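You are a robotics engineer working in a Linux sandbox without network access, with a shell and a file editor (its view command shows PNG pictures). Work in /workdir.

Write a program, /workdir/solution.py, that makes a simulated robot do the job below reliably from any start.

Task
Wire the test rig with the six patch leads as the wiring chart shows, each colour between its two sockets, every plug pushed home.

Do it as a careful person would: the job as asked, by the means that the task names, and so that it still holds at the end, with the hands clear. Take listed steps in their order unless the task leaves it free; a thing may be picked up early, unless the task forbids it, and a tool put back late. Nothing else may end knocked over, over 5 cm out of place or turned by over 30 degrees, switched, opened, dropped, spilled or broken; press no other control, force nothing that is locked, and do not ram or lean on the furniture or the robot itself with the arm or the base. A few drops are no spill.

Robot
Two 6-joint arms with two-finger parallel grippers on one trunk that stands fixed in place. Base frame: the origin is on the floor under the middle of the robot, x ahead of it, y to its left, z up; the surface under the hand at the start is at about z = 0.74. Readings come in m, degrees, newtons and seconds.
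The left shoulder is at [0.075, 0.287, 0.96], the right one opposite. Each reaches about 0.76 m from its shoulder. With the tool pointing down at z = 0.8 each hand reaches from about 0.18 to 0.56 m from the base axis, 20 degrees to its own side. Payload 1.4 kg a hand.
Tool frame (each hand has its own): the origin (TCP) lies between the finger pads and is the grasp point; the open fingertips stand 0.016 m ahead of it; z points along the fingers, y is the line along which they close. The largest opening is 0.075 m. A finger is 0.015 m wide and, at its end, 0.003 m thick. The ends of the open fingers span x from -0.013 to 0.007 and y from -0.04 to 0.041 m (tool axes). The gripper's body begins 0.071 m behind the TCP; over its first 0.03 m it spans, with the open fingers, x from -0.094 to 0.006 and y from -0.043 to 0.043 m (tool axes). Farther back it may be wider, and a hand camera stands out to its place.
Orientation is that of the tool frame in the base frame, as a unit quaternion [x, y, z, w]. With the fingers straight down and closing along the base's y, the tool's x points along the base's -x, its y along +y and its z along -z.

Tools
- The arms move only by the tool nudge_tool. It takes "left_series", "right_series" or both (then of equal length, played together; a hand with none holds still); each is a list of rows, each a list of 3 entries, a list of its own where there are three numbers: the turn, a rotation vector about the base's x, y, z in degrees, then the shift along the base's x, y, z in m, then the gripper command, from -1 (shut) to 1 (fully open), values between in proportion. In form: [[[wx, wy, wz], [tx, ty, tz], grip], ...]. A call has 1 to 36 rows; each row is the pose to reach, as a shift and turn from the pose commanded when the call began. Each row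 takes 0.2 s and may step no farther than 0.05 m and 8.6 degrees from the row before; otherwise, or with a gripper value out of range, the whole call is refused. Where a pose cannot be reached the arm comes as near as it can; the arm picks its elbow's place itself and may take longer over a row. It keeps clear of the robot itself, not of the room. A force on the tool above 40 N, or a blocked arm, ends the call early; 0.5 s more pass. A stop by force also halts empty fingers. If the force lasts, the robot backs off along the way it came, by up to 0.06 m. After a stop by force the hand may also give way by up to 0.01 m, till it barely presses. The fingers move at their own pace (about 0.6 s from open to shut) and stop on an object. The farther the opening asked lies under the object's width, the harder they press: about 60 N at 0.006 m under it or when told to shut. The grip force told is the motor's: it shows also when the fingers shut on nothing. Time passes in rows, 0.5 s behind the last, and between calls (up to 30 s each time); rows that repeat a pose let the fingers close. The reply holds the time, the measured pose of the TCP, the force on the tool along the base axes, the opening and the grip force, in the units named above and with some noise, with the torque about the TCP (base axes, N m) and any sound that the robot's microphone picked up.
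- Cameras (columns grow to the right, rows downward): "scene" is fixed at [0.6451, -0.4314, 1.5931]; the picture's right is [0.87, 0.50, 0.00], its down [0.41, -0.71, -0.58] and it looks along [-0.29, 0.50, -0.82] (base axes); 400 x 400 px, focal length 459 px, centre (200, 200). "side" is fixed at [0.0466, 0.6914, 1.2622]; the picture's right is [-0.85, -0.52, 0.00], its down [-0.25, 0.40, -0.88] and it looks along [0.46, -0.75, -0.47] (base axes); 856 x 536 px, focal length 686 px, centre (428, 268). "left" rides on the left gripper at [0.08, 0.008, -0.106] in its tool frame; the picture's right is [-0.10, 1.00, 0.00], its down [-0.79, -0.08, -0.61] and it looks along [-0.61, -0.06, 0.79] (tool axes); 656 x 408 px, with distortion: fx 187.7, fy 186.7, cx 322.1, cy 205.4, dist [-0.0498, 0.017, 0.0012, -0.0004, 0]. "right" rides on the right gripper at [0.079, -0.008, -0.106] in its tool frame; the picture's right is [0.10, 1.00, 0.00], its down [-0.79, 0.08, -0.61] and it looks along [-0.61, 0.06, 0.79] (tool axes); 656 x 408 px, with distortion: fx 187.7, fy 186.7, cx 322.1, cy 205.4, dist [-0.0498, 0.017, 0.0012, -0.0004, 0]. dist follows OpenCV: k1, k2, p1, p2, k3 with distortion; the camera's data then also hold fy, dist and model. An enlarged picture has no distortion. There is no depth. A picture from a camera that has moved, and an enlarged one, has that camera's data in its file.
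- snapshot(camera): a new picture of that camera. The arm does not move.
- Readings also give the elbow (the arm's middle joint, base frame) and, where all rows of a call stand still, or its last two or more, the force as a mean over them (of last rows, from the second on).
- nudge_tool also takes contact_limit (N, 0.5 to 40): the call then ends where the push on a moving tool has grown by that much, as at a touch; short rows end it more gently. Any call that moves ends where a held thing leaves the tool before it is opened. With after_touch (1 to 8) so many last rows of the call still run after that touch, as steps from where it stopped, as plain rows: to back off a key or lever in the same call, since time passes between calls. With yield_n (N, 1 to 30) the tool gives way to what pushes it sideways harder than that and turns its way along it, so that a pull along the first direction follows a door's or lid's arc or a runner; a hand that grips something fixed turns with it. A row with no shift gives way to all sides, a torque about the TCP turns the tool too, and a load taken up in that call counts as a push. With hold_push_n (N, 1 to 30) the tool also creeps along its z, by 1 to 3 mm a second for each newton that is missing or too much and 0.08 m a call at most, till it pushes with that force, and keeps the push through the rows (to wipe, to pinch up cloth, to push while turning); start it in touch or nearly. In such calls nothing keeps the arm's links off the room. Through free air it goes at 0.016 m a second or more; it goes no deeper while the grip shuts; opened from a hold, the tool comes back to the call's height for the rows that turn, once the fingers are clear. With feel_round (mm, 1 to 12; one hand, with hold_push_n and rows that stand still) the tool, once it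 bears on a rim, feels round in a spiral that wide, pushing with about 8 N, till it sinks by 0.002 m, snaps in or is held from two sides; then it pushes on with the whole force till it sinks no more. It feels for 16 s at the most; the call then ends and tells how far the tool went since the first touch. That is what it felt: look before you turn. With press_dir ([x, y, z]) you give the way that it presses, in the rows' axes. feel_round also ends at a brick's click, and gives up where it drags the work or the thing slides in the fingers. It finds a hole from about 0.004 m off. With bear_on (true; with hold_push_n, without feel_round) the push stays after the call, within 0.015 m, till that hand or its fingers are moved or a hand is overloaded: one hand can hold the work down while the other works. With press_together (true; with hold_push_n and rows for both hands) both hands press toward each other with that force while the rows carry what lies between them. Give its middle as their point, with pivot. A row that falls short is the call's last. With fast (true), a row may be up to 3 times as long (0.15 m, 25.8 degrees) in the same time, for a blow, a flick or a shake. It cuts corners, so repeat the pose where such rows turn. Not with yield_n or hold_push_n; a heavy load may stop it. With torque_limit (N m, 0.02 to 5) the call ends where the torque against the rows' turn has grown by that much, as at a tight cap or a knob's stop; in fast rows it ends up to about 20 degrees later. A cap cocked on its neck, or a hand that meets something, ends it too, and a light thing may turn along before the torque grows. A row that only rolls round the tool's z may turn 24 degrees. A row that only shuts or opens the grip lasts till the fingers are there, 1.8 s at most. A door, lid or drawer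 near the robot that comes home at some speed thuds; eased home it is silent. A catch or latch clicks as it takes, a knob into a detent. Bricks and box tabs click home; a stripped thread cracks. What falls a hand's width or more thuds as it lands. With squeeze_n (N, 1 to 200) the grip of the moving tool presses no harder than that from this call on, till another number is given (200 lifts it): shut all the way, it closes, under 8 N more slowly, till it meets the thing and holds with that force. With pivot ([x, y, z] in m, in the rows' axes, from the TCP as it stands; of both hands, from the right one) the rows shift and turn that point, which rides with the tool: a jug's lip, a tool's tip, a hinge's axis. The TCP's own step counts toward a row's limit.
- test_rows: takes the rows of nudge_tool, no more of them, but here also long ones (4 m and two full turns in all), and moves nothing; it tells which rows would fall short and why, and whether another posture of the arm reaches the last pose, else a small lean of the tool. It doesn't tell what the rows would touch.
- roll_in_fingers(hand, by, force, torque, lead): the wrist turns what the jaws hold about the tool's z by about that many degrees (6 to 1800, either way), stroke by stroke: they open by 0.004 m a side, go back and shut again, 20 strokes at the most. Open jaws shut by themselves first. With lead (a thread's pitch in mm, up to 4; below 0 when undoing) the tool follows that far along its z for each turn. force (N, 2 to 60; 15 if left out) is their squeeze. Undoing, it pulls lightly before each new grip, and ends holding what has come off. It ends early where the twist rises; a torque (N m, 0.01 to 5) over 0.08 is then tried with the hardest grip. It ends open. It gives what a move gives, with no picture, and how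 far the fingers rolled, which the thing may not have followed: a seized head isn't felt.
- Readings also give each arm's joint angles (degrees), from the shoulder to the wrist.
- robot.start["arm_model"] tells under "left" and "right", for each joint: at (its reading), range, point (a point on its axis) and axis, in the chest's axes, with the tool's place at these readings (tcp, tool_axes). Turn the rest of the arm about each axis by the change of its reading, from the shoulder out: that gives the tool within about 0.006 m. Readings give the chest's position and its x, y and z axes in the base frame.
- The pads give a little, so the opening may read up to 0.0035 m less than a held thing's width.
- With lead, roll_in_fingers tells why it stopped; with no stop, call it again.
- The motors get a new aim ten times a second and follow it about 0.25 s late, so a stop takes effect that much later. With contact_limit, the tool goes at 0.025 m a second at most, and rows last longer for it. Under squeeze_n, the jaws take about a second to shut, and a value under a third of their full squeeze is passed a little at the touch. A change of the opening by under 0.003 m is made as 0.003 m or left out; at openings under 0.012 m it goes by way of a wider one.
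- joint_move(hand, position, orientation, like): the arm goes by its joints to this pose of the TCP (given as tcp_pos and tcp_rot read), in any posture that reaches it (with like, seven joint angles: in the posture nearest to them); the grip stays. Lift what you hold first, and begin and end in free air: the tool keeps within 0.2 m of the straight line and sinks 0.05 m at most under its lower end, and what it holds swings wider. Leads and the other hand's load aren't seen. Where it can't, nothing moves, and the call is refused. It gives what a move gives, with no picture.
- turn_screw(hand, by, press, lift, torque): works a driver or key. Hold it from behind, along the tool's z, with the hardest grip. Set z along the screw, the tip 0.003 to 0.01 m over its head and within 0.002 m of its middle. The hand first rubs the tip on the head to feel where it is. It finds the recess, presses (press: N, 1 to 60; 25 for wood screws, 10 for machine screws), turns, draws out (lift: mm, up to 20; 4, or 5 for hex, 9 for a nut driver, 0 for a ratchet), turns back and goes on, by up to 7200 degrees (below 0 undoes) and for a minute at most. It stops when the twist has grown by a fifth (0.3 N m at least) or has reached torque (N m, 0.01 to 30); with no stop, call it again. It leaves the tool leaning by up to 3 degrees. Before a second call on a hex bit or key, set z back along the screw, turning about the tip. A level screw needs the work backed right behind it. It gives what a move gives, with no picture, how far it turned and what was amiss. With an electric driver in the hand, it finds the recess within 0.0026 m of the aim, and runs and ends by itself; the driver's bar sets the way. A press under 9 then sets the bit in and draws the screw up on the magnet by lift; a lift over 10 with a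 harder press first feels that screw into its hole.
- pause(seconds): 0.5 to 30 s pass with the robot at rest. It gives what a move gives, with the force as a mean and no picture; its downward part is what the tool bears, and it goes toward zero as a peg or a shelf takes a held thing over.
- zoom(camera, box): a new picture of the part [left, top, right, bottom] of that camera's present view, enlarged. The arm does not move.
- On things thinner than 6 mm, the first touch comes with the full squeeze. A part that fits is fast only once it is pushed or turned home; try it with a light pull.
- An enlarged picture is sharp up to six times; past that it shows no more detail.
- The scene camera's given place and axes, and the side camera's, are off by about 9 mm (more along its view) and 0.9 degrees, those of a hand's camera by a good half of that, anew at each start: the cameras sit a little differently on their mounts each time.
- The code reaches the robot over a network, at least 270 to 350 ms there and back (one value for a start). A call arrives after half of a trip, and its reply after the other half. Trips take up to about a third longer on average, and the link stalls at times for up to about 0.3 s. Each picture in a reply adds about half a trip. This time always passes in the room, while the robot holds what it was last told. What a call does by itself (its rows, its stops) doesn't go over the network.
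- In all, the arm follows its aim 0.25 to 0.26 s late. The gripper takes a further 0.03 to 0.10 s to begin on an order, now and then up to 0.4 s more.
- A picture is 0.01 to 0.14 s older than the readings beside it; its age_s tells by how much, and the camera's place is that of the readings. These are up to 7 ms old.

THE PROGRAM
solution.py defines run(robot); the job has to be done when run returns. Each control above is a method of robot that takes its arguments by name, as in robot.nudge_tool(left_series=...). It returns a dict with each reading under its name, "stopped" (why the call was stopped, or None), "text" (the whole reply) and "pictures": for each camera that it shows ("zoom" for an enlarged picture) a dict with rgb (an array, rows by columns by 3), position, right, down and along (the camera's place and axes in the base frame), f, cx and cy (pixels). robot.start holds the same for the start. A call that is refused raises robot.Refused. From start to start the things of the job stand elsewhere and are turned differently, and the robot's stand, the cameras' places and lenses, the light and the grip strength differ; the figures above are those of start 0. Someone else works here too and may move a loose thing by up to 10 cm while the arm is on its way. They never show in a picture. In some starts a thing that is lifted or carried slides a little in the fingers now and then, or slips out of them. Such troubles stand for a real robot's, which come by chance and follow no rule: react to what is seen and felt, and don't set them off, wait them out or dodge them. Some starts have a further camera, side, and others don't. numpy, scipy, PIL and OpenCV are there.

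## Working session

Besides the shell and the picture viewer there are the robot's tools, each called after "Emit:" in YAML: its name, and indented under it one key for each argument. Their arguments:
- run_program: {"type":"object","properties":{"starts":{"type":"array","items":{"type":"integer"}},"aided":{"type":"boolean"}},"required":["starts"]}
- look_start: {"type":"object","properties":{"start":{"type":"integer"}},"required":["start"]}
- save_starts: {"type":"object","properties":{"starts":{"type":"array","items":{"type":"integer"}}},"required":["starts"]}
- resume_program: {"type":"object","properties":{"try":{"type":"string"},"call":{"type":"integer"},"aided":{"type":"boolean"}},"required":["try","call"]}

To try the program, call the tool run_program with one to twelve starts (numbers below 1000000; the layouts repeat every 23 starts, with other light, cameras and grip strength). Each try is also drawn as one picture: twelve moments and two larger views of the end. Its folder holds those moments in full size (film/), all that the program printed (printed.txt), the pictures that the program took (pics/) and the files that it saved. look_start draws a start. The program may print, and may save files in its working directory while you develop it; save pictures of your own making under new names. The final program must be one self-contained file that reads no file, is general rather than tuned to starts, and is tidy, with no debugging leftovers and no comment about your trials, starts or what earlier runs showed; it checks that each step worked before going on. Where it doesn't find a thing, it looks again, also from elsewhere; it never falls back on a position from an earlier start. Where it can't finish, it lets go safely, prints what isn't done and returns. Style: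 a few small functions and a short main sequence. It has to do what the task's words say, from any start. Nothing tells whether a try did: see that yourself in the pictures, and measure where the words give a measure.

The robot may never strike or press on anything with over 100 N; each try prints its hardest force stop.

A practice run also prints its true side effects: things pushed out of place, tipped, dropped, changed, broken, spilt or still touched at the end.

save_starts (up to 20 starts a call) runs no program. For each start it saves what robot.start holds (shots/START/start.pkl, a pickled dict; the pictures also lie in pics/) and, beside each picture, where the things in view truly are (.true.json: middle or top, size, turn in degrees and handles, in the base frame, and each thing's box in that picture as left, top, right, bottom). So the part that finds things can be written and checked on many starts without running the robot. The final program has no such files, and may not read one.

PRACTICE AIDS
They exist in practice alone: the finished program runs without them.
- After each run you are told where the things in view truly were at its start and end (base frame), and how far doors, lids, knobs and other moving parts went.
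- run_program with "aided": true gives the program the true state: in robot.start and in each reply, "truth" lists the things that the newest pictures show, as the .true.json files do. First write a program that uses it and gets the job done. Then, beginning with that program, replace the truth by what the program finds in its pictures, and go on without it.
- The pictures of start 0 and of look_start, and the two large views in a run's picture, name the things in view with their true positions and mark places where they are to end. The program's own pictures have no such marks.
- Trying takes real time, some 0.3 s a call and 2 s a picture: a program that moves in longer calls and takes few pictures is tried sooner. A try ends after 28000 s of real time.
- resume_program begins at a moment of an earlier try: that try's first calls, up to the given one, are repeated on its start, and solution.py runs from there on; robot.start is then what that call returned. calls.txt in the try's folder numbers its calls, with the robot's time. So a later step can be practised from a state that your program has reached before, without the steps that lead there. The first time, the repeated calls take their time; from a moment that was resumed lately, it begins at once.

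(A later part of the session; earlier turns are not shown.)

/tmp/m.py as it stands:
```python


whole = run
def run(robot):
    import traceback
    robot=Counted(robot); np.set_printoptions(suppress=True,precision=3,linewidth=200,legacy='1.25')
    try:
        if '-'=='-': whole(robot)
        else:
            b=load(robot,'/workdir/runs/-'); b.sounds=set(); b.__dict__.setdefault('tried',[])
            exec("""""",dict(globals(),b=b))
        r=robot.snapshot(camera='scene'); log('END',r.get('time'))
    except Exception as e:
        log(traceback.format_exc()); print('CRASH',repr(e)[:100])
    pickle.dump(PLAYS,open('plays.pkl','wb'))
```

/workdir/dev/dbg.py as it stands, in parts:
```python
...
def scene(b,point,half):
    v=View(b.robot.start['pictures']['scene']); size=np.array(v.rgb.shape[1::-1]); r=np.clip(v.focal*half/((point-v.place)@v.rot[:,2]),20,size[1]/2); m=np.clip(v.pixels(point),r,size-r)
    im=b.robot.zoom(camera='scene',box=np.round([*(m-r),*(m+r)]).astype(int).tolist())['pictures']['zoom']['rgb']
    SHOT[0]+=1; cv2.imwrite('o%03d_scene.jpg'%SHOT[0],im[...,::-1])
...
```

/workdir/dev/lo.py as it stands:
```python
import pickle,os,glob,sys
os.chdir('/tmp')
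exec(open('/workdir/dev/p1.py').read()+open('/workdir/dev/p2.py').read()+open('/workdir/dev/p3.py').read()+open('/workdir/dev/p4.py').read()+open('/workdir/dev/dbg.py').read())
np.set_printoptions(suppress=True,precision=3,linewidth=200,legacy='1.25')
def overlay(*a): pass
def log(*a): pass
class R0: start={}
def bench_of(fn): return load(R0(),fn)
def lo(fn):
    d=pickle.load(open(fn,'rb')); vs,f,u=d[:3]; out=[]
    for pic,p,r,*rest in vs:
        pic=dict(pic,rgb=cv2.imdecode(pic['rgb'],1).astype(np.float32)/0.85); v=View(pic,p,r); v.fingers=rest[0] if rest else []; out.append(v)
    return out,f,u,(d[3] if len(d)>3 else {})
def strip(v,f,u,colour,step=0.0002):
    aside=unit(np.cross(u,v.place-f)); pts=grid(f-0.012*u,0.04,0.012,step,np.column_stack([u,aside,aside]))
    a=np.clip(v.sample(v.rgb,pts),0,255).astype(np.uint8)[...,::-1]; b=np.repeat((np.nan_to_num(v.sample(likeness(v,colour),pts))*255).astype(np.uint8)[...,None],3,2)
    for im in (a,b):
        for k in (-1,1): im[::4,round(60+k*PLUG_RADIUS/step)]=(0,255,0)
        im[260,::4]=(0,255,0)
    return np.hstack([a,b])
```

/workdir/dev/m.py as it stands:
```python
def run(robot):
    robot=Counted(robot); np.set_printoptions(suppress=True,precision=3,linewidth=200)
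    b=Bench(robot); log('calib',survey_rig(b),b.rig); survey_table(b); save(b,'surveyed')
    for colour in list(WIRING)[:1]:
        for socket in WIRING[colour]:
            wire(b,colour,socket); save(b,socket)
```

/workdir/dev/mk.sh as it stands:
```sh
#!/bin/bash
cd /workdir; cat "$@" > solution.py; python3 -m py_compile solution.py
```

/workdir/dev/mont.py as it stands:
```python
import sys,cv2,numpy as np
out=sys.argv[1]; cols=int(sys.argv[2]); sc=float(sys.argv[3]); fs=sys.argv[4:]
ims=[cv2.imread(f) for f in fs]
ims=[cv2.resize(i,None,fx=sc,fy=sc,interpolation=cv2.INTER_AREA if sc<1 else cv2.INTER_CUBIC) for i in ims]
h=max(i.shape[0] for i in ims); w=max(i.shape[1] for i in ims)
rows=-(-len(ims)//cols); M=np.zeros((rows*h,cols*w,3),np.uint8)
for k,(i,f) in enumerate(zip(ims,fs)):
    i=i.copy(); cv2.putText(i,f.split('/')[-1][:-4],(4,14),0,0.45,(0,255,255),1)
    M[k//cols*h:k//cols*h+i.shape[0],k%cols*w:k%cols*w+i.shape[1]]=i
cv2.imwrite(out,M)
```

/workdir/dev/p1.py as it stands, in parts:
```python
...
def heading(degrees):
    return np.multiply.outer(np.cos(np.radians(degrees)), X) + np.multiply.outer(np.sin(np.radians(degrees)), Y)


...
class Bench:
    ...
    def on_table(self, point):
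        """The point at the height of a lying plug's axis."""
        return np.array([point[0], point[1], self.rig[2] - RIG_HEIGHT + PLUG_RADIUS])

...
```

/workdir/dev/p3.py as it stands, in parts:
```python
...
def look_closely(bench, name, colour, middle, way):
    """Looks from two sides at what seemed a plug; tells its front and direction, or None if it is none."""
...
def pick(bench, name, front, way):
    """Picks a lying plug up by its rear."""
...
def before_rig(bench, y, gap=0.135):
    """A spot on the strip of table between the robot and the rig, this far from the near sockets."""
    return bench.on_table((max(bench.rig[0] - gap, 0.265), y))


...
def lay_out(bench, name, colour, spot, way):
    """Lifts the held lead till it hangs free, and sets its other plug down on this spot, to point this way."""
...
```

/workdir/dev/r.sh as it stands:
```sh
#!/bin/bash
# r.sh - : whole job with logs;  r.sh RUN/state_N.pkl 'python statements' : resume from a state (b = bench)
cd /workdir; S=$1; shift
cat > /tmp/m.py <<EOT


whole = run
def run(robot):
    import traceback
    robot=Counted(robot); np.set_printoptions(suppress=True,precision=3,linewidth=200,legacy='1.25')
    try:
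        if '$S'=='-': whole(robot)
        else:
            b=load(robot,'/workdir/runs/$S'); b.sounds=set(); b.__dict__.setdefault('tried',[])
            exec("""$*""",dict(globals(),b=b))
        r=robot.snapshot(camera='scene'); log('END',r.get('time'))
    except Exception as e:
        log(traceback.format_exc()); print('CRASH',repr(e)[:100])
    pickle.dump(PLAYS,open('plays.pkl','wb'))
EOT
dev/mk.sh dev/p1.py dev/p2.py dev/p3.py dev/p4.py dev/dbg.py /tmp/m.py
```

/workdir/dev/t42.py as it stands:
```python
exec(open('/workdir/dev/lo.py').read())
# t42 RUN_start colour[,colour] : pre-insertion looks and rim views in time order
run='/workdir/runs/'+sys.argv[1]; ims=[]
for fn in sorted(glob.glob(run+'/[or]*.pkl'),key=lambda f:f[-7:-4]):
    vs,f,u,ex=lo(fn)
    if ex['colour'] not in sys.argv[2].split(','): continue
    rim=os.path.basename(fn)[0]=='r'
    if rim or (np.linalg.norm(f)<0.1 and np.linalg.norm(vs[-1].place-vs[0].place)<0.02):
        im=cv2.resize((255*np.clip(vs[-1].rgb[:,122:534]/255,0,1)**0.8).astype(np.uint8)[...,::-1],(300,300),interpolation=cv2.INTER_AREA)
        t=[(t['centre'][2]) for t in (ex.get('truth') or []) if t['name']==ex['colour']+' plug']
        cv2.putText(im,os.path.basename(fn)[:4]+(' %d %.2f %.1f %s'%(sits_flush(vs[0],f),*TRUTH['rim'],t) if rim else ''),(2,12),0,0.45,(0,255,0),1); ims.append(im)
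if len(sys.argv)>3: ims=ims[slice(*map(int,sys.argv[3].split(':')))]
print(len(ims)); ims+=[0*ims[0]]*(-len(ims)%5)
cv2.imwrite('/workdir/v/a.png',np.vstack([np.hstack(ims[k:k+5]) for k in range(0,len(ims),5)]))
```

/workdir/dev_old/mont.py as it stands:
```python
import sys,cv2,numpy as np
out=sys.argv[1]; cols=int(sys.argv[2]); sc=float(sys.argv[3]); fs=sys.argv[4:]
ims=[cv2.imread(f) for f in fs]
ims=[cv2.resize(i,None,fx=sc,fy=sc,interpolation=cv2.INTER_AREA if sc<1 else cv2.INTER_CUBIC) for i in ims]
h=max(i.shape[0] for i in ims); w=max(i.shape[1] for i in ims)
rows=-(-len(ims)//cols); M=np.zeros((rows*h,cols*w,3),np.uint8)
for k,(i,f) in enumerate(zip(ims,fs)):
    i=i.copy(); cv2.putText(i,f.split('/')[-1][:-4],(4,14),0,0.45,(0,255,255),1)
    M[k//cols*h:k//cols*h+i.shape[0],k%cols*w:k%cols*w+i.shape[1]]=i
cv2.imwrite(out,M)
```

View /workdir/v/a.png

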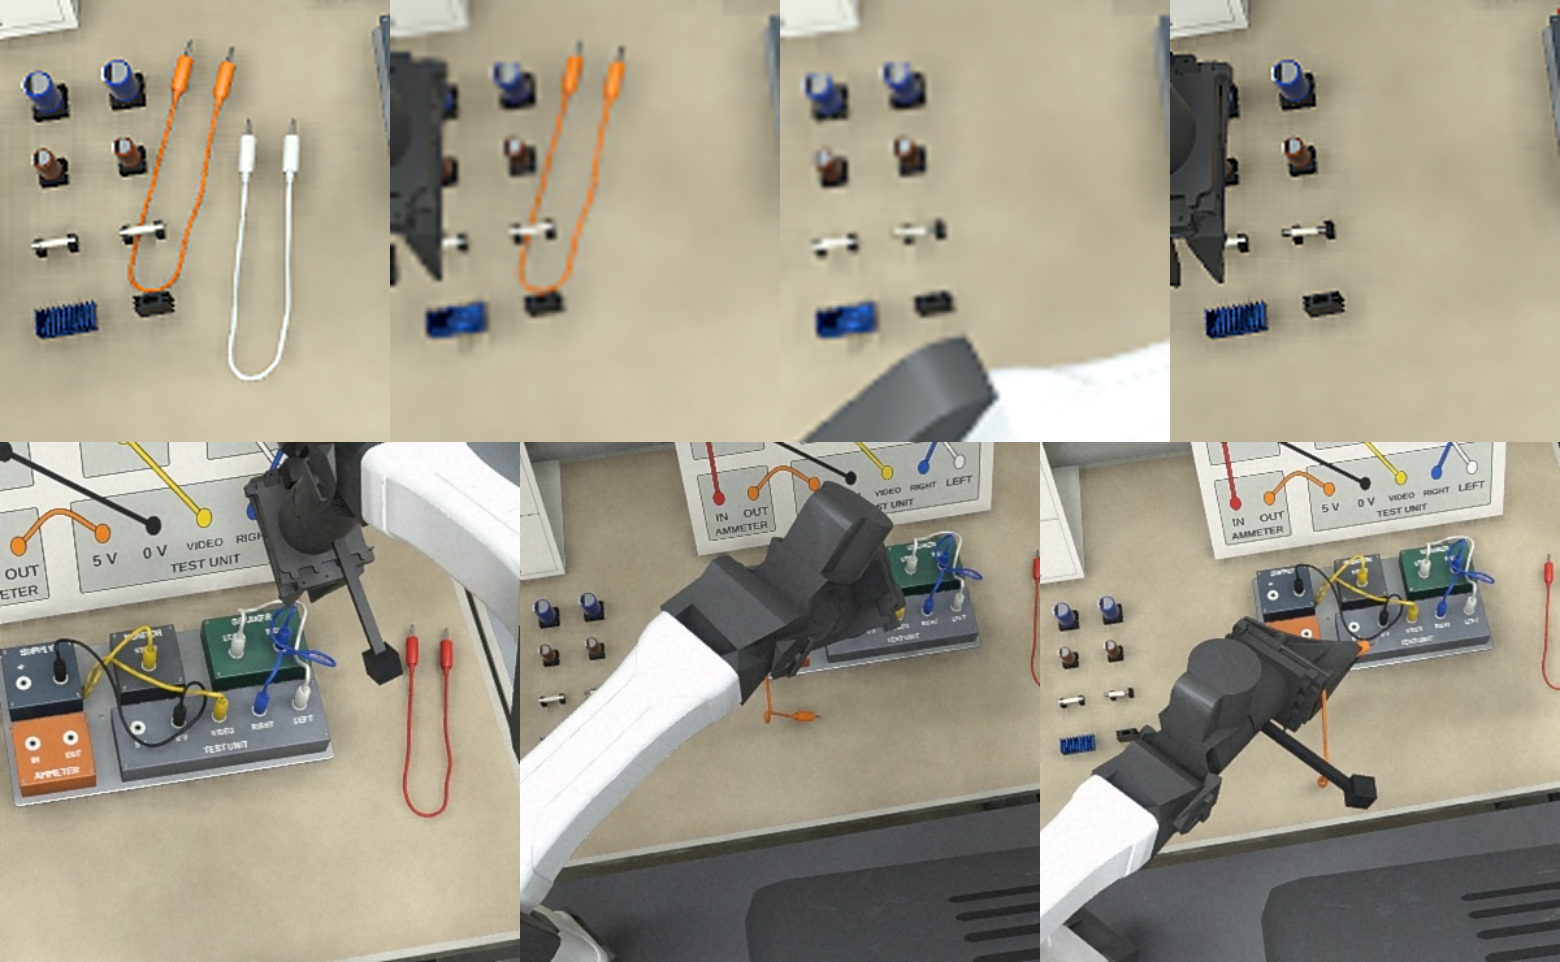

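```bash
cd /workdir; grep -n "STATE" runs/034_start2313/log.txt | head -3; grep -A14 "orange 5 V" runs/027_start105/log.txt | cut -c1-170 | head -12; dev/r.sh 034_start2313/state_50.pkl "
name='left'; spot=b.on_table((0.425,0.29))
for k,(yaw,lean,d) in enumerate(((180,-10,0.2),(180,-45,0.2),(140,-40,0.2))):
    b.bring(name,looking_at(spot,leaning(yaw,lean),d)); v=b.look(name,spot,0.045); cv2.imwrite('f%d.png'%k,np.clip(v.rgb,0,255).astype(np.uint8)[...,::-1]); dump('f%d.pkl'%k,[v])
"
```

```text
18:STATE 50 surveyed
41:STATE 99 video
65:STATE 145 monitor video
== 986.1 orange 5 V left 0.0996 20 160 [0.453, -0.0121, 0.775]
  option 0.8351 [0.5335, 0.271] [0.94, -0.34] left 0.075
  option 0.8213 [0.5245, 0.238] [0.94, -0.34] left 0.075
  located [0.5484, 0.2679, 0.7422] [0.9654, -0.2606, 0.0123] up -0.0027 0.9614 1.0
  shut 1007.1 left -60.7068 [0.0016] [3.4003, -0.4842, 5.4669] 0.0106
  lay out left [0.2869, 0.0879] [0.0, 1.0] 0.0857 [0.2988, 0.0249, 1.1206] [-0.2777, 0.9602, -0.03] [-0.0429, 0.8751, -0.4821]
  meeting 0.175 [0.303, -0.0121, 0.88] [0.34, 0.0, 0.9] [0.6998, -0.5872, -0.4067] 1
  held [0.2988, 0.1133, -1.49] slant -60.1 -60.1 0.335 0.8125
  vise 1029.2 [0.0004] [-0.0021, -0.0, 0.0118] 0.0102
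  regrip 1038.2 [0.0012] [0.407, 0.0, 0.6961] 0.0106
  lay out left [0.2869, 0.0679] [-0.9009, 0.434] 0.1119 [0.3096, 0.0165, 1.0825] [-0.4378, 0.8138, 0.3822] [-0.6428, -0.766, -0.0]
  held [0.197, 0.3604, 0.464] slant 20.0 20.0 0.4805 1.0
```

Emit:
resume_program:
  try: "034_start2313"
  call: 50

```text
start 2313: the program ran to its end; ended at 155 s after 7 calls; force stops 0; side effects: none; picture: runs/035_start2313/film.png
truly, at the start (base frame, m): red patch lead middle [0.397, -0.309, 0.742]; red plug middle [0.498, -0.355, 0.746], turned 74.0 degrees; red plug middle [0.507, -0.322, 0.746], turned 74.0 degrees; orange patch lead middle [0.44, 0.262, 0.742]; orange plug middle [0.539, 0.212, 0.746], turned 72.0 degrees; orange plug middle [0.55, 0.244, 0.746], turned 72.0 degrees; black patch lead middle [0.346, -0.094, 0.742]; black plug middle [0.372, 0.013, 0.746], turned 175.0 degrees; black plug middle [0.339, 0.016, 0.746], turned 175.0 degrees; yellow patch lead middle [0.256, -0.048, 0.742]; yellow plug middle [0.262, -0.159, 0.746], turned 12.0 degrees; yellow plug middle [0.295, -0.152, 0.746], turned 12.0 degrees; white patch lead middle [0.362, 0.202, 0.742]; white plug middle [0.468, 0.167, 0.746], turned 81.0 degrees; white plug middle [0.473, 0.201, 0.746], turned 81.0 degrees; blue patch lead middle [0.245, -0.191, 0.742]
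truly, at the end (base frame, m): red patch lead middle [0.397, -0.309, 0.742]; red plug middle [0.498, -0.355, 0.746], turned 74.0 degrees; red plug middle [0.507, -0.322, 0.746], turned 74.0 degrees; orange patch lead middle [0.44, 0.262, 0.742]; orange plug middle [0.539, 0.212, 0.746], turned 72.0 degrees; orange plug middle [0.55, 0.244, 0.746], turned 72.0 degrees; black patch lead middle [0.346, -0.094, 0.742]; black plug middle [0.372, 0.013, 0.746], turned 175.0 degrees; black plug middle [0.339, 0.016, 0.746], turned 175.0 degrees; yellow patch lead middle [0.256, -0.048, 0.742]; yellow plug middle [0.262, -0.159, 0.746], turned 12.0 degrees; yellow plug middle [0.295, -0.152, 0.746], turned 12.0 degrees; white patch lead middle [0.362, 0.202, 0.742]; white plug middle [0.468, 0.167, 0.746], turned 81.0 degrees; white plug middle [0.473, 0.201, 0.746], turned 81.0 degrees; blue patch lead middle [0.245, -0.191, 0.742]
```

```bash
cd /workdir; python3 dev/mont.py v/a.png 2 1.2 runs/035_start2313/f?.png; ls runs/027_start105/film runs/027_start105/*scene.jpg | tr '\n' ' ' | sed 's#runs/027_start105/##g'
```

```text
o002_scene.jpg o004_scene.jpg o005_scene.jpg o010_scene.jpg o013_scene.jpg o018_scene.jpg o020_scene.jpg o022_scene.jpg o023_scene.jpg o028_scene.jpg o031_scene.jpg o036_scene.jpg o038_scene.jpg o040_scene.jpg o041_scene.jpg o046_scene.jpg o049_scene.jpg o054_scene.jpg o056_scene.jpg o058_scene.jpg o060_scene.jpg o061_scene.jpg o066_scene.jpg o068_scene.jpg o071_scene.jpg o076_scene.jpg o078_scene.jpg o080_scene.jpg o081_scene.jpg o086_scene.jpg o089_scene.jpg o094_scene.jpg o096_scene.jpg o098_scene.jpg o100_scene.jpg o101_scene.jpg o106_scene.jpg o109_scene.jpg o114_scene.jpg  film: 00_0s.png 01_41s.png 02_97s.png 03_179s.png 04_254s.png 05_352s.png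 06_491s.png 07_677s.png 08_879s.png 09_1085s.png 10_1273s.png 11_1385s.png 
```

View /workdir/v/a.png

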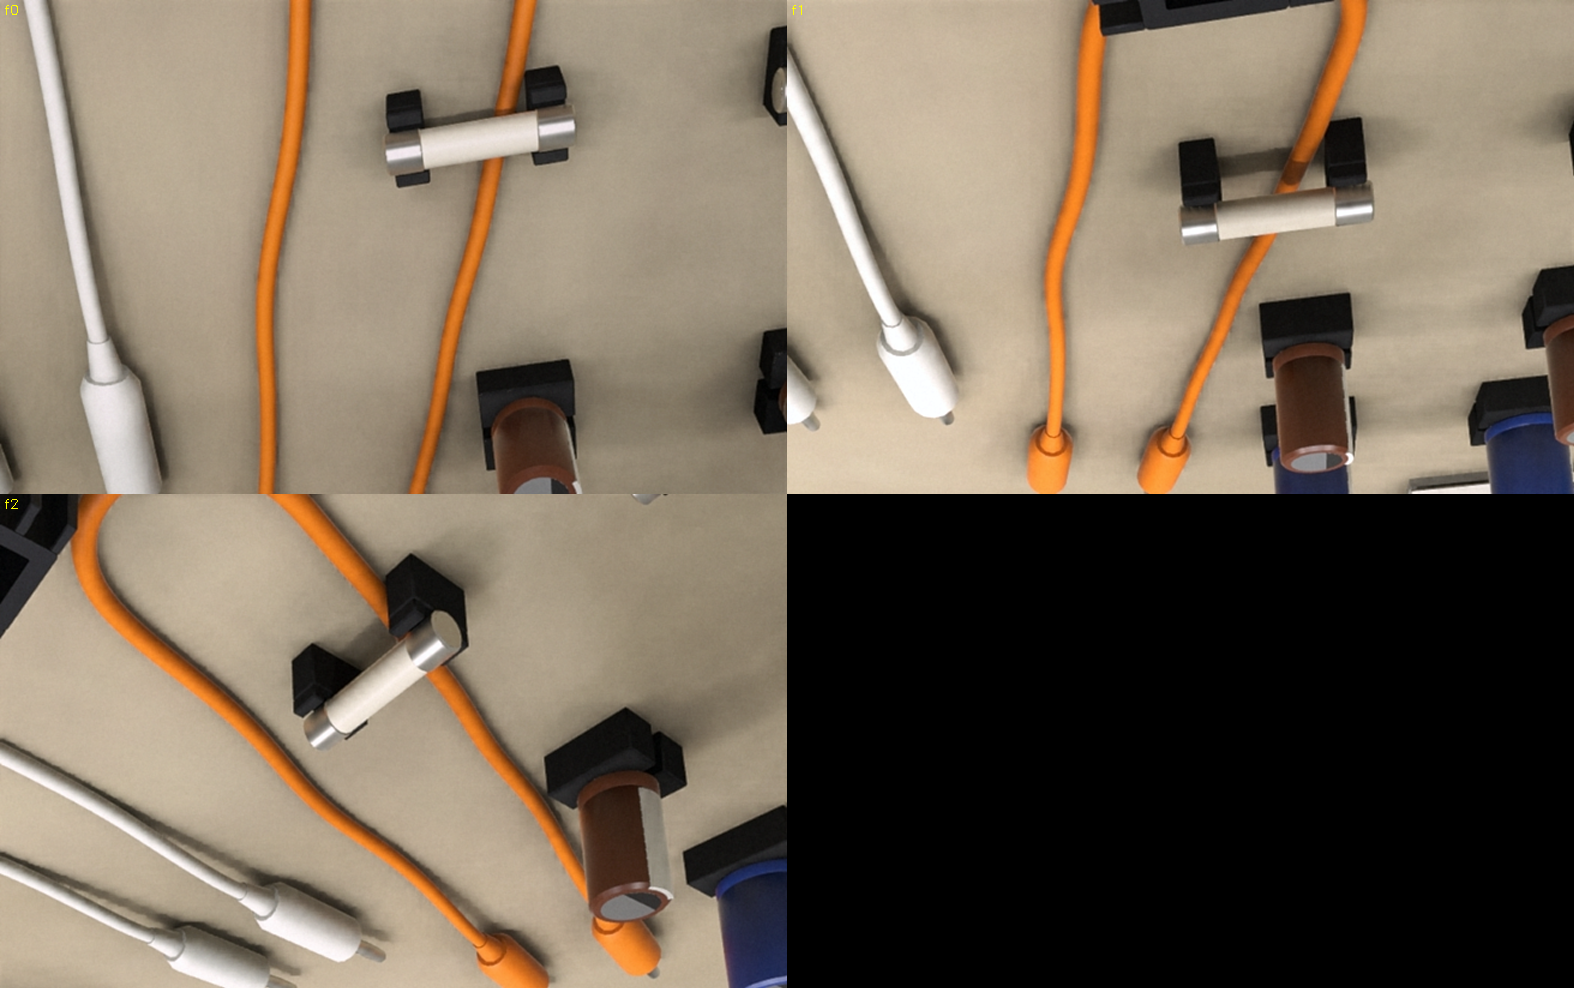

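```bash
cd /workdir; cat > /tmp/fuse.txt <<'E'
name='left'; spot=b.on_table((0.425,0.29)); b.setbacks=0
mid=b.on_table(PLUG); way=heading(-16)
f,u=look_closely(b,name,'orange',mid,way); pick(b,name,f,u)
def sc(): scene(b,spot,0.12)
sc()
MOTION
sc()
lay_out(b,name,'orange',before_rig(b,-0.01,0.12)+0.1*Y,Y); sc()
E
mk(){ dev/r.sh 034_start2313/state_50.pkl "$(sed "s/PLUG/$1/; s/MOTION/$2/" /tmp/fuse.txt)"; }; mk "(0.535,0.2737)" "b.shift(name,0.05*Z); sc(); b.shift(name,0.05*Z-0.03*X); sc(); b.shift(name,0.05*Z-0.03*X)"
```

```text
(no output)
```

Emit:
resume_program:
  try: "034_start2313"
  call: 50

```text
start 2313: the program ran to its end; ended at 173 s after 21 calls; force stops 0; side effects: mb fuse1 tipped; rig orange b is still touched; picture: runs/036_start2313/film.png
truly, at the start (base frame, m): red patch lead middle [0.397, -0.309, 0.742]; red plug middle [0.498, -0.355, 0.746], turned 74.0 degrees; red plug middle [0.507, -0.322, 0.746], turned 74.0 degrees; orange patch lead middle [0.44, 0.262, 0.742]; orange plug middle [0.539, 0.212, 0.746], turned 72.0 degrees; orange plug middle [0.55, 0.244, 0.746], turned 72.0 degrees; black patch lead middle [0.346, -0.094, 0.742]; black plug middle [0.372, 0.013, 0.746], turned 175.0 degrees; black plug middle [0.339, 0.016, 0.746], turned 175.0 degrees; yellow patch lead middle [0.256, -0.048, 0.742]; yellow plug middle [0.262, -0.159, 0.746], turned 12.0 degrees; yellow plug middle [0.295, -0.152, 0.746], turned 12.0 degrees; white patch lead middle [0.362, 0.202, 0.742]; white plug middle [0.468, 0.167, 0.746], turned 81.0 degrees; white plug middle [0.473, 0.201, 0.746], turned 81.0 degrees; blue patch lead middle [0.245, -0.191, 0.742]
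truly, at the end (base frame, m): red patch lead middle [0.397, -0.309, 0.742]; red plug middle [0.498, -0.355, 0.746], turned 74.0 degrees; red plug middle [0.507, -0.322, 0.746], turned 74.0 degrees; orange patch lead middle [0.352, 0.077, 0.93]; orange plug middle [0.333, 0.036, 0.76], turned -109.0 degrees; orange plug middle [0.354, -0.008, 1.057], turned 13.0 degrees; black patch lead middle [0.346, -0.094, 0.742]; black plug middle [0.372, 0.013, 0.746], turned 175.0 degrees; black plug middle [0.339, 0.016, 0.746], turned 175.0 degrees; yellow patch lead middle [0.256, -0.048, 0.742]; yellow plug middle [0.262, -0.159, 0.746], turned 12.0 degrees; yellow plug middle [0.295, -0.152, 0.746], turned 12.0 degrees; white patch lead middle [0.362, 0.202, 0.742]; white plug middle [0.468, 0.167, 0.746], turned 81.0 degrees; white plug middle [0.473, 0.201, 0.746], turned 81.0 degrees; blue patch lead middle [0.245, -0.191, 0.742]
```

```bash
cd /workdir; python3 dev/mont.py v/a.png 3 1.2 runs/036_start2313/o*scene.jpg
```

```text
(no output)
```

View /workdir/v/a.png

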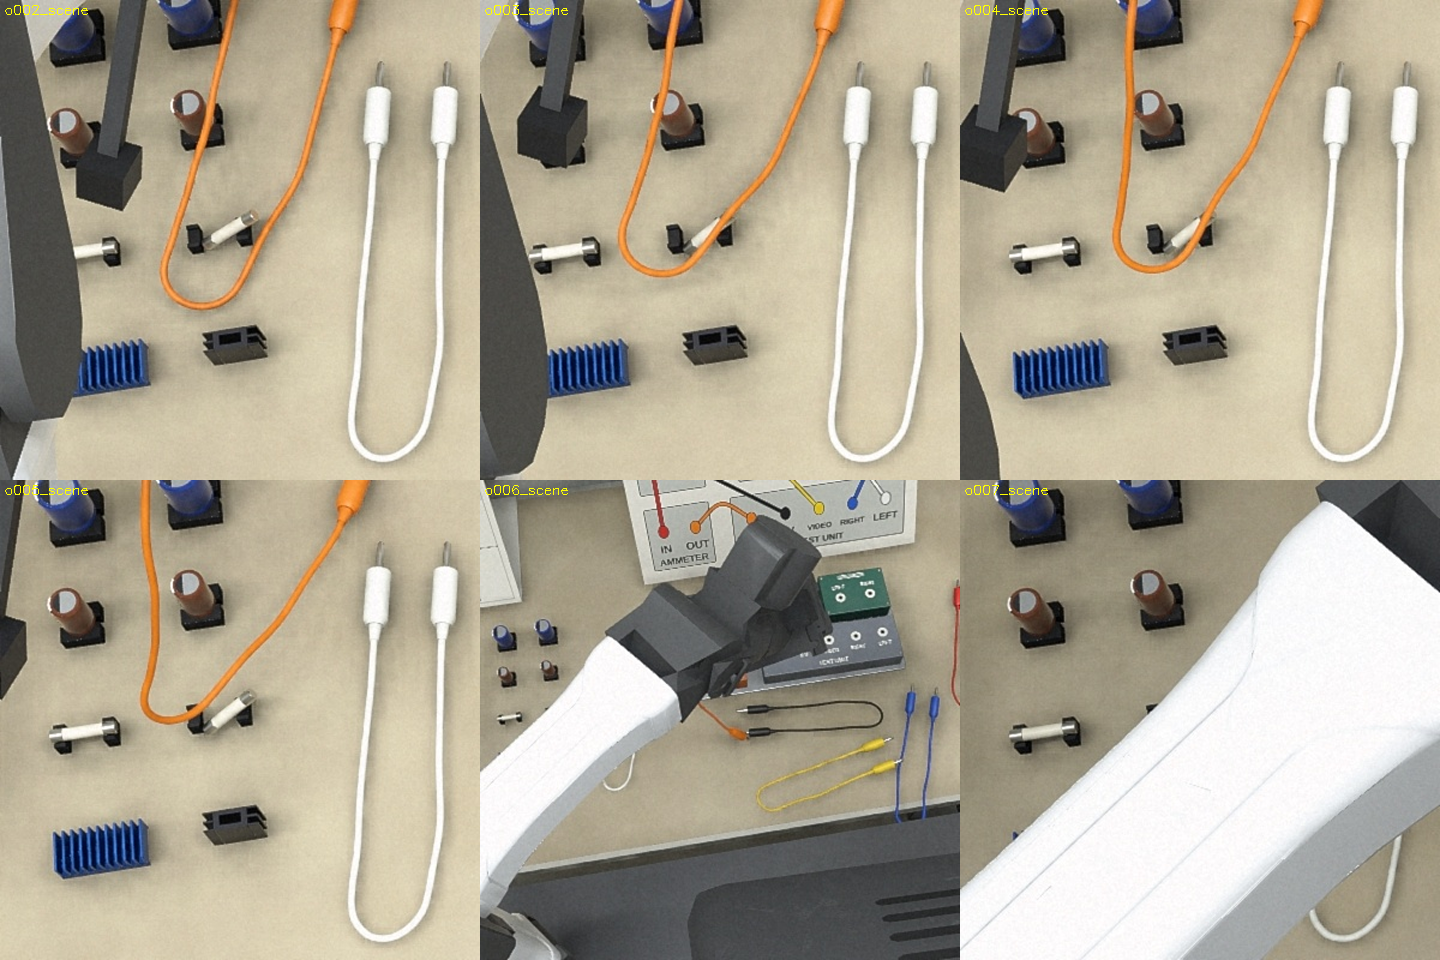

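```bash
cd /workdir; mk(){ dev/r.sh 034_start2313/state_50.pkl "$(sed "s/PLUG/$1/; s/MOTION/$2/" /tmp/fuse.txt)"; }; mk "(0.5245,0.2407)" "b.shift(name,-0.035*Z); p,R=b.arms[name].pose(); log(p,R)\nfor x,y in ((0.42,0.2),(0.3,0.19),(0.28,0.08),(0.28,-0.02),(0.28,-0.08),(0.28,-0.13)):\n  q=np.array([x,y,p[2]]); rots=turn(np.outer(range(-90,91,10),Z))@b.arms[name].pose()[1]; c=b.strain(name,q+0*rots[:,0],rots,gap=0.02)+abs(np.arange(-90,91,10))\/300; b.move(name,(q,rots[c.argmin()]),0.015); state(b,name,c.min()); sc()"
```

```text
(no output)
```

Emit:
resume_program:
  try: "034_start2313"
  call: 50

```text
start 2313: the program ran to its end; ended at 189 s after 31 calls; force stops 0; side effects: rig orange a is still touched; picture: runs/037_start2313/film.png
truly, at the start (base frame, m): red patch lead middle [0.397, -0.309, 0.742]; red plug middle [0.498, -0.355, 0.746], turned 74.0 degrees; red plug middle [0.507, -0.322, 0.746], turned 74.0 degrees; orange patch lead middle [0.44, 0.262, 0.742]; orange plug middle [0.539, 0.212, 0.746], turned 72.0 degrees; orange plug middle [0.55, 0.244, 0.746], turned 72.0 degrees; black patch lead middle [0.346, -0.094, 0.742]; black plug middle [0.372, 0.013, 0.746], turned 175.0 degrees; black plug middle [0.339, 0.016, 0.746], turned 175.0 degrees; yellow patch lead middle [0.256, -0.048, 0.742]; yellow plug middle [0.262, -0.159, 0.746], turned 12.0 degrees; yellow plug middle [0.295, -0.152, 0.746], turned 12.0 degrees; white patch lead middle [0.362, 0.202, 0.742]; white plug middle [0.468, 0.167, 0.746], turned 81.0 degrees; white plug middle [0.473, 0.201, 0.746], turned 81.0 degrees; blue patch lead middle [0.245, -0.191, 0.742]
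truly, at the end (base frame, m): red patch lead middle [0.397, -0.309, 0.742]; red plug middle [0.498, -0.355, 0.746], turned 74.0 degrees; red plug middle [0.507, -0.322, 0.746], turned 74.0 degrees; orange patch lead middle [0.345, 0.055, 0.894]; orange plug middle [0.339, -0.005, 1.05], turned -8.0 degrees; orange plug middle [0.328, -0.021, 0.748], turned 171.0 degrees; black patch lead middle [0.347, -0.094, 0.742]; black plug middle [0.372, 0.013, 0.746], turned 175.0 degrees; black plug middle [0.339, 0.016, 0.746], turned 178.0 degrees; yellow patch lead middle [0.256, -0.048, 0.742]; yellow plug middle [0.262, -0.159, 0.746], turned 12.0 degrees; yellow plug middle [0.295, -0.152, 0.746], turned 12.0 degrees; white patch lead middle [0.362, 0.202, 0.742]; white plug middle [0.468, 0.167, 0.746], turned 81.0 degrees; white plug middle [0.473, 0.201, 0.746], turned 81.0 degrees; blue patch lead middle [0.245, -0.191, 0.742]
```

```bash
cd /workdir; python3 dev/mont.py v/a.png 4 0.95 runs/037_start2313/o*scene.jpg; cut -c1-170 runs/037_start2313/log.txt
```

```text
  located [0.5369, 0.2374, 0.7453] [0.9654, -0.2596, 0.0263] up -0.0008 0.9522 0.6875
  shut 159.0 left -61.508 [0.0044] [0.7979, -0.9493, 3.9061] 0.0104
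[0.5069, 0.2445, 0.78] [[-0.838, 0.257, 0.4814], [0.2191, 0.9664, -0.1345], [-0.4998, -0.0072, -0.8661]]
0.0 165.0 left [0.4193, 0.2014, 0.7791] F [4.7, -0.4, -1.6] T [0.02, 0.02, -0.02] w 0.0104 57.4 cmd-q [-0.48, -0.75, 0.35, -0.4, 0.56, -0.5]  
0.1003 168.1 left [0.3, 0.1897, 0.7798] F [3.7, -0.4, -3.7] T [-0.05, -0.03, 0.01] w 0.0104 56.6 cmd-q [-0.36, -0.68, 0.07, 0.33, -0.43, 0.3]  
0.0407 171.2 left [0.2792, 0.0827, 0.7795] F [0.1, 1.3, 0.9] T [0.03, 0.04, 0.01] w 0.0104 56.8 cmd-q [-0.65, 0.85, -0.76, 0.23, 0.49, -0.55]  
0.007 174.1 left [0.2799, -0.008, 0.7741] F [0.5, 6.1, -0.6] T [-0.05, 0.0, -0.13] w 0.0104 56.8 cmd-q [-0.71, 0.65, -1.61, -0.27, -1.1, -1.04]  
0.0176 176.6 left [0.2872, -0.0234, 0.7647] F [2.1, 13.3, 1.0] T [-0.07, -0.02, -0.16] w 0.0104 56.9 cmd-q [-2.33, 0.28, -2.72, -6.64, -6.13, -3.03]  
0.0333 179.7 left [0.2921, -0.036, 0.7725] F [3.1, 21.5, 1.1] T [-0.14, 0.03, -0.09] w 0.0104 57.0 cmd-q [-3.72, 0.28, -3.73, -13.44, -9.2, -2.56]  
  lay out left [0.3373, 0.09] [0.0, 1.0] 0.0455 [0.3402, 0.0267, 1.1101] [-0.1273, 0.9824, 0.1369] [0.066, 0.9446, -0.3214]
END None
```

View /workdir/v/a.png

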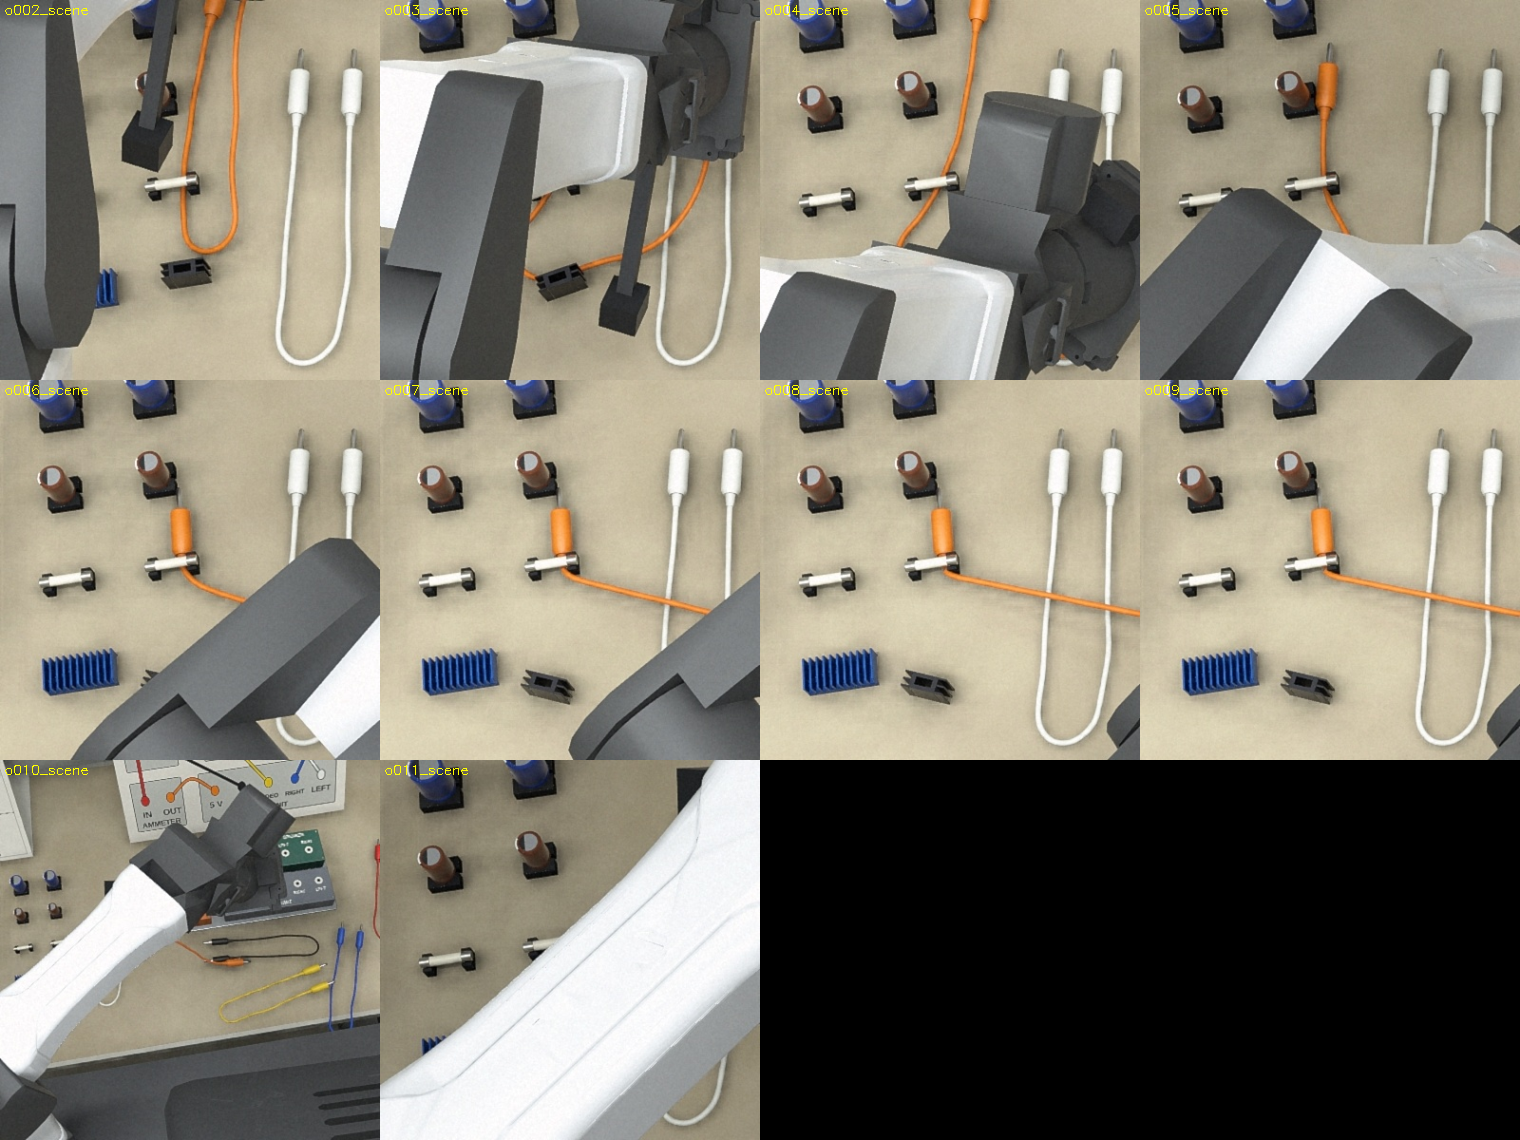

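```bash
cd /workdir; python3 dev/t42.py 034_start2321 white 2:17; cp v/a.png v/c.png; python3 dev/t42.py 034_start2307 white 2:17; python3 -c "
import cv2,numpy as np
a,b=cv2.imread('v/c.png'),cv2.imread('v/a.png'); cv2.imwrite('v/a.png',np.vstack([a,b]))"
```

```text
10
9
```

View /workdir/v/a.png

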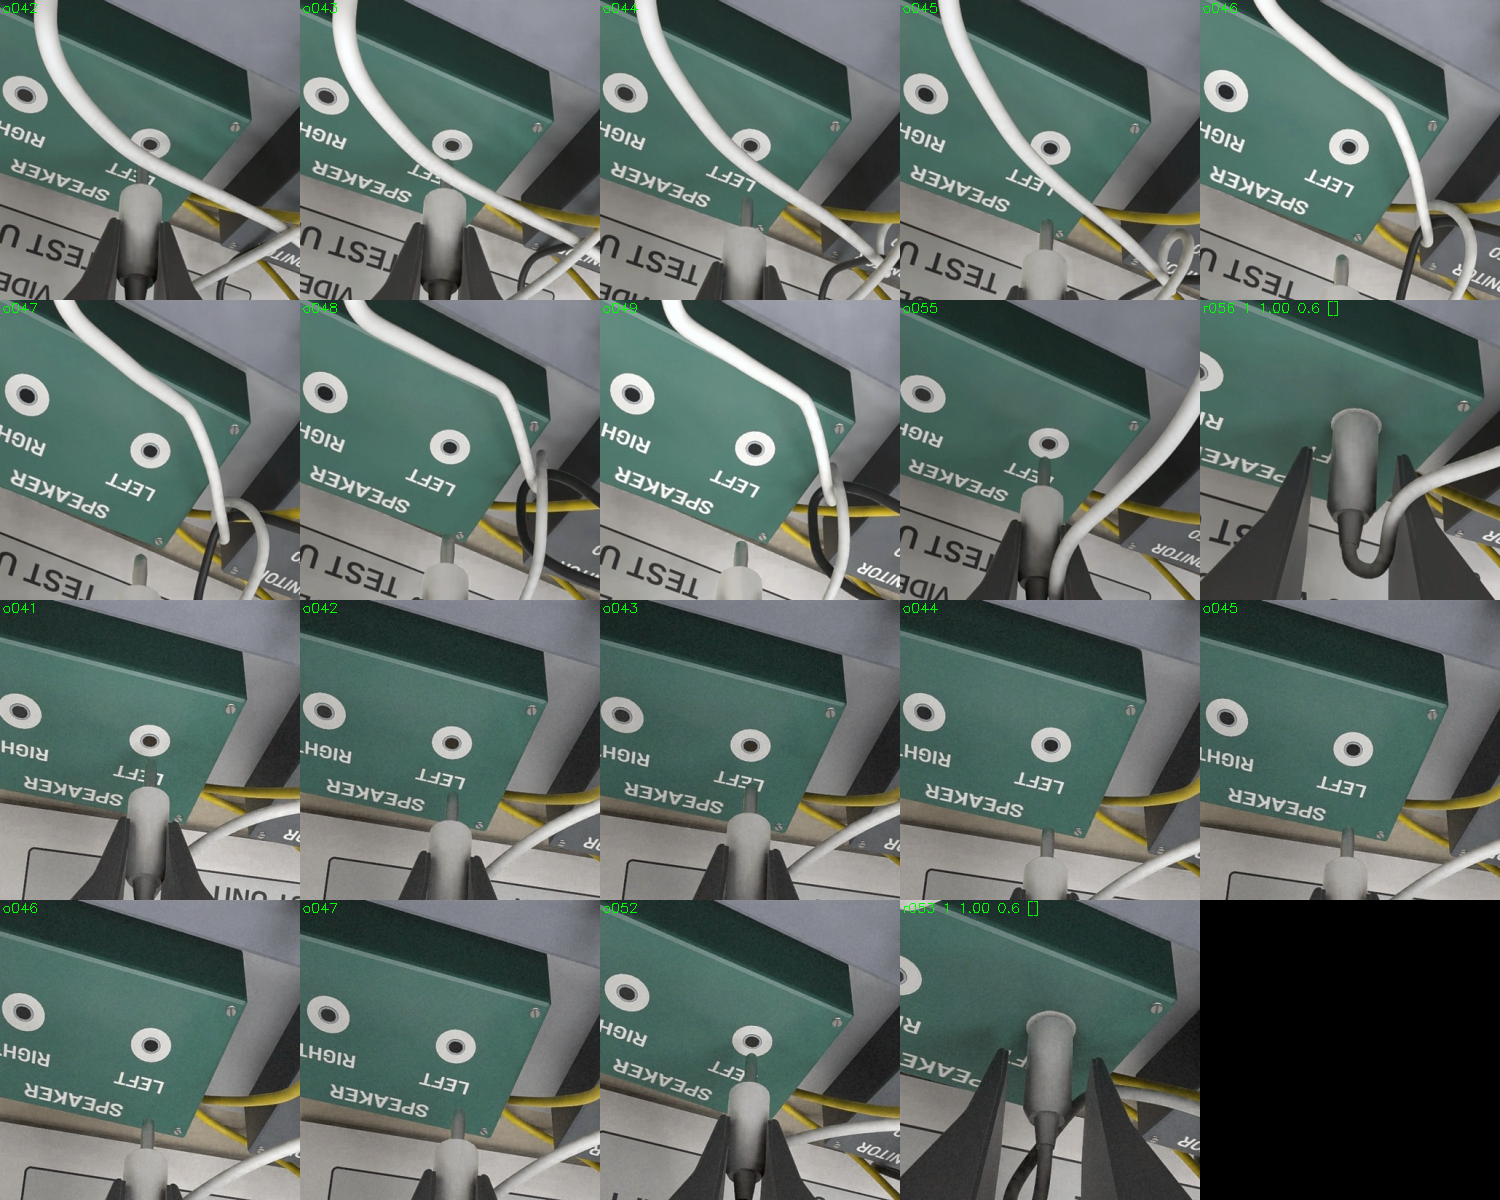

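```bash
cd /workdir; for r in 2307 2321 2304; do L=runs/034_start$r/log.txt; n=$(grep -n "white speaker left" $L | head -1 | cut -d: -f1); echo $r; sed -n "$n,+150p" $L | grep "held\|  in \|down\|SETB\|^==\|regrip\|rim" | head -26 | cut -c1-110; done
```

```text
2307
== 602.6 white speaker left right 0.0252 20 190 [0.5639, -0.1874, 0.7765]
  held [2.6444, 0.6976, 0.8049] slant 89.0 88.4 0.059 0.5625
  regrip 648.5 [0.0008] [0.3892, -0.0, -0.161] 0.0106
  held [5.1954, 0.3051, 13.9117] slant 20.0 20.1 0.2017 0.375
  down 0 [0.0, 0.0, 0.0] [2.189, 0.5301, 0.0] -3.1863
  in 0 [6.8784, -0.9138, -13.2425]
== again 731.5 speaker left
  held [1.1626, -0.5955, 2.7722] slant 20.1 20.3 0.25 0.625
  held [5.0515, 0.0052, 13.4308] slant 20.3 20.4 0.4015 1.0
  down 0 [0.0, 0.0, 0.0] [-0.7477, -0.8415, 0.0] -3.3368
  in 0 [20.5005, -0.1374, -30.9095]
== again 824.3 speaker left
  held [-0.7144, -0.8413, -1.6845] slant 20.4 20.4 0.0888 0.8125
  held [5.4354, 0.9521, 14.6612] slant 20.4 20.4 0.175 0.25
  down 0 [0.0, 0.0, 0.0] [5.3427, -0.5854, 0.0] -6.8927
  in 0 [19.4893, -2.3924, -29.8976]
== again 916.2 speaker left
  held [-0.2426, -1.7152, -0.5957] slant 20.4 20.4 -0.0713 0.3125
  held [4.5063, 1.4955, 12.0212] slant 20.4 20.5 0.4049 0.8125
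  down 0 [0.0, 0.0, 0.0] [2.4721, -0.7451, 0.0] -3.2492
  in 0 [43.1629, -0.7171, -46.9034]
SETBACK 1010.2 the plug does not snap home
  lay down right 0.3212 [0.3649, -0.2055, 0.7464] [-0.0, -1.0, -0.0]
== 1024.1 white speaker left right 0.063 20 200 [0.5639, -0.1874, 0.7765]
  held [1.038, 0.5632, 1.6541] slant 84.1 82.9 0.1235 0.75
  regrip 1071.2 [0.0014] [1.4378, -0.0, 0.0926] 0.0106
2321
== 635.4 white speaker left right 0.0494 20 200 [0.508, -0.0974, 0.7771]
  held [-1.1218, -1.4457, -1.0656] slant 85.5 86.6 0.2282 0.5
  regrip 679.5 [0.0011] [-0.365, -0.0, 0.6831] 0.011
  held [0.31, -1.4698, 0.4436] slant 20.0 20.2 -0.114 0.6875
  held [5.4946, 0.0657, 14.3192] slant 20.2 20.5 0.3118 0.375
  down 0 [0.0, 0.0, 0.0] [-1.801, -1.7047, 0.0] -1.4742
  in 0 [6.658, -1.2562, -15.8916]
== again 773.9 speaker left
  held [3.7857, -0.0347, 10.0276] slant 20.5 20.5 0.142 0.4375
  held [6.4293, 0.6476, 16.663] slant 20.5 20.8 0.2223 0.5
  down 0 [0.0, 0.0, 0.0] [-3.0395, 0.4588, 0.0] -1.3474
  in 0 [38.747, -0.4918, -41.7758]
== again 863.8 speaker left
  held [-1.1234, -0.2288, -2.5388] slant 20.8 20.6 0.0298 0.375
  held [-2.3607, -1.0621, -6.225] slant 20.6 20.6 -0.1897 0.375
  down 0 [0.0, 0.0, 0.0] [3.2882, -0.0615, 0.0] -5.7799
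  in 0 [41.4228, 0.4667, -40.9381]
== again 954.0 speaker left
  held [-0.3537, 2.2158, -0.6301] slant 20.6 20.5 0.0142 0.3125
  held [6.6055, 0.4916, 17.1898] slant 20.5 20.7 0.3058 0.5
  down 0 [0.0, 0.0, 0.0] [0.9357, -0.0367, 0.0] -2.6747
  in 0 [41.0773, 0.444, -40.7467]
SETBACK 1046.6 the plug does not snap home
  lay down right 0.2186 [0.3095, -0.1443, 0.747] [-0.0, -1.0, -0.0]
== 1060.2 white speaker left right 0.069 20 200 [0.508, -0.0974, 0.7771]
  lay down right 0.3253 [0.3095, -0.1443, 0.747] [0.0, 1.0, -0.0]
2304
== 577.3 white speaker left right 0.2242 30 200 [0.5596, -0.0479, 0.7754]
  held [-0.2999, 0.7943, 0.1059] slant -63.9 -63.9 -0.0196 0.1875
  regrip 623.4 [0.0014] [1.0701, -0.0, 0.2681] 0.0108
  held [-1.0789, 0.1358, -1.7402] slant 30.0 29.9 -0.0581 0.5
  held [-0.0317, -0.2297, -0.0185] slant 29.9 29.9 -0.0976 0.5
  down 0 [0.0, 0.0, 0.0] [1.4687, 1.4998, 0.0] 0.4958
  in 0 [0.755, 0.7647, -9.0975]
  rim 0.81 0.6
  rim 0.8 0.6
  rim 0.84 0.6
== again 700.4 speaker left
  held [0.0523, 0.3281, 0.0018] slant 30.0 30.1 -0.0979 0.375
  held [0.1073, -0.2704, 0.1853] slant 30.1 30.0 -0.0233 0.5625
  down 0 [0.0, 0.0, 0.0] [0.2347, 0.1981, 0.0] -1.7376
  in 0 [-2.7287, 1.2566, -11.8201]
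== again 805.8 speaker left
  held [-0.3695, 0.062, -0.6038] slant 30.0 30.0 -0.0527 0.5625
  held [0.4026, -3.2711, 0.5307] slant 30.0 30.2 0.0589 0.3125
  down 0 [0.0, 0.0, 0.0] [-1.0328, 0.7034, 0.0] -2.0106
  down 1 [0.4698, -0.171, 0.0] [-0.0955, -1.3304, 0.0] -1.7083
  down 2 [0.6409, 0.2988, 0.0] [-0.6177, 0.1724, 0.0] -1.3476
  down 3 [1.1107, 0.1278, 0.0] [0.7858, -0.5989, 0.0] -1.319
  held [0.0122, -0.5324, -0.1484] slant 30.2 30.4 -0.0463 0.1875
  held [-1.7638, -1.167, -3.1244] slant 30.2 30.4 0.0705 0.1875
  down 4 [0.8119, 0.7687, 0.0] [1.3768, 2.6042, 0.0] -1.8927
  in 4 [-3.765, 2.0852, -11.7957]
```

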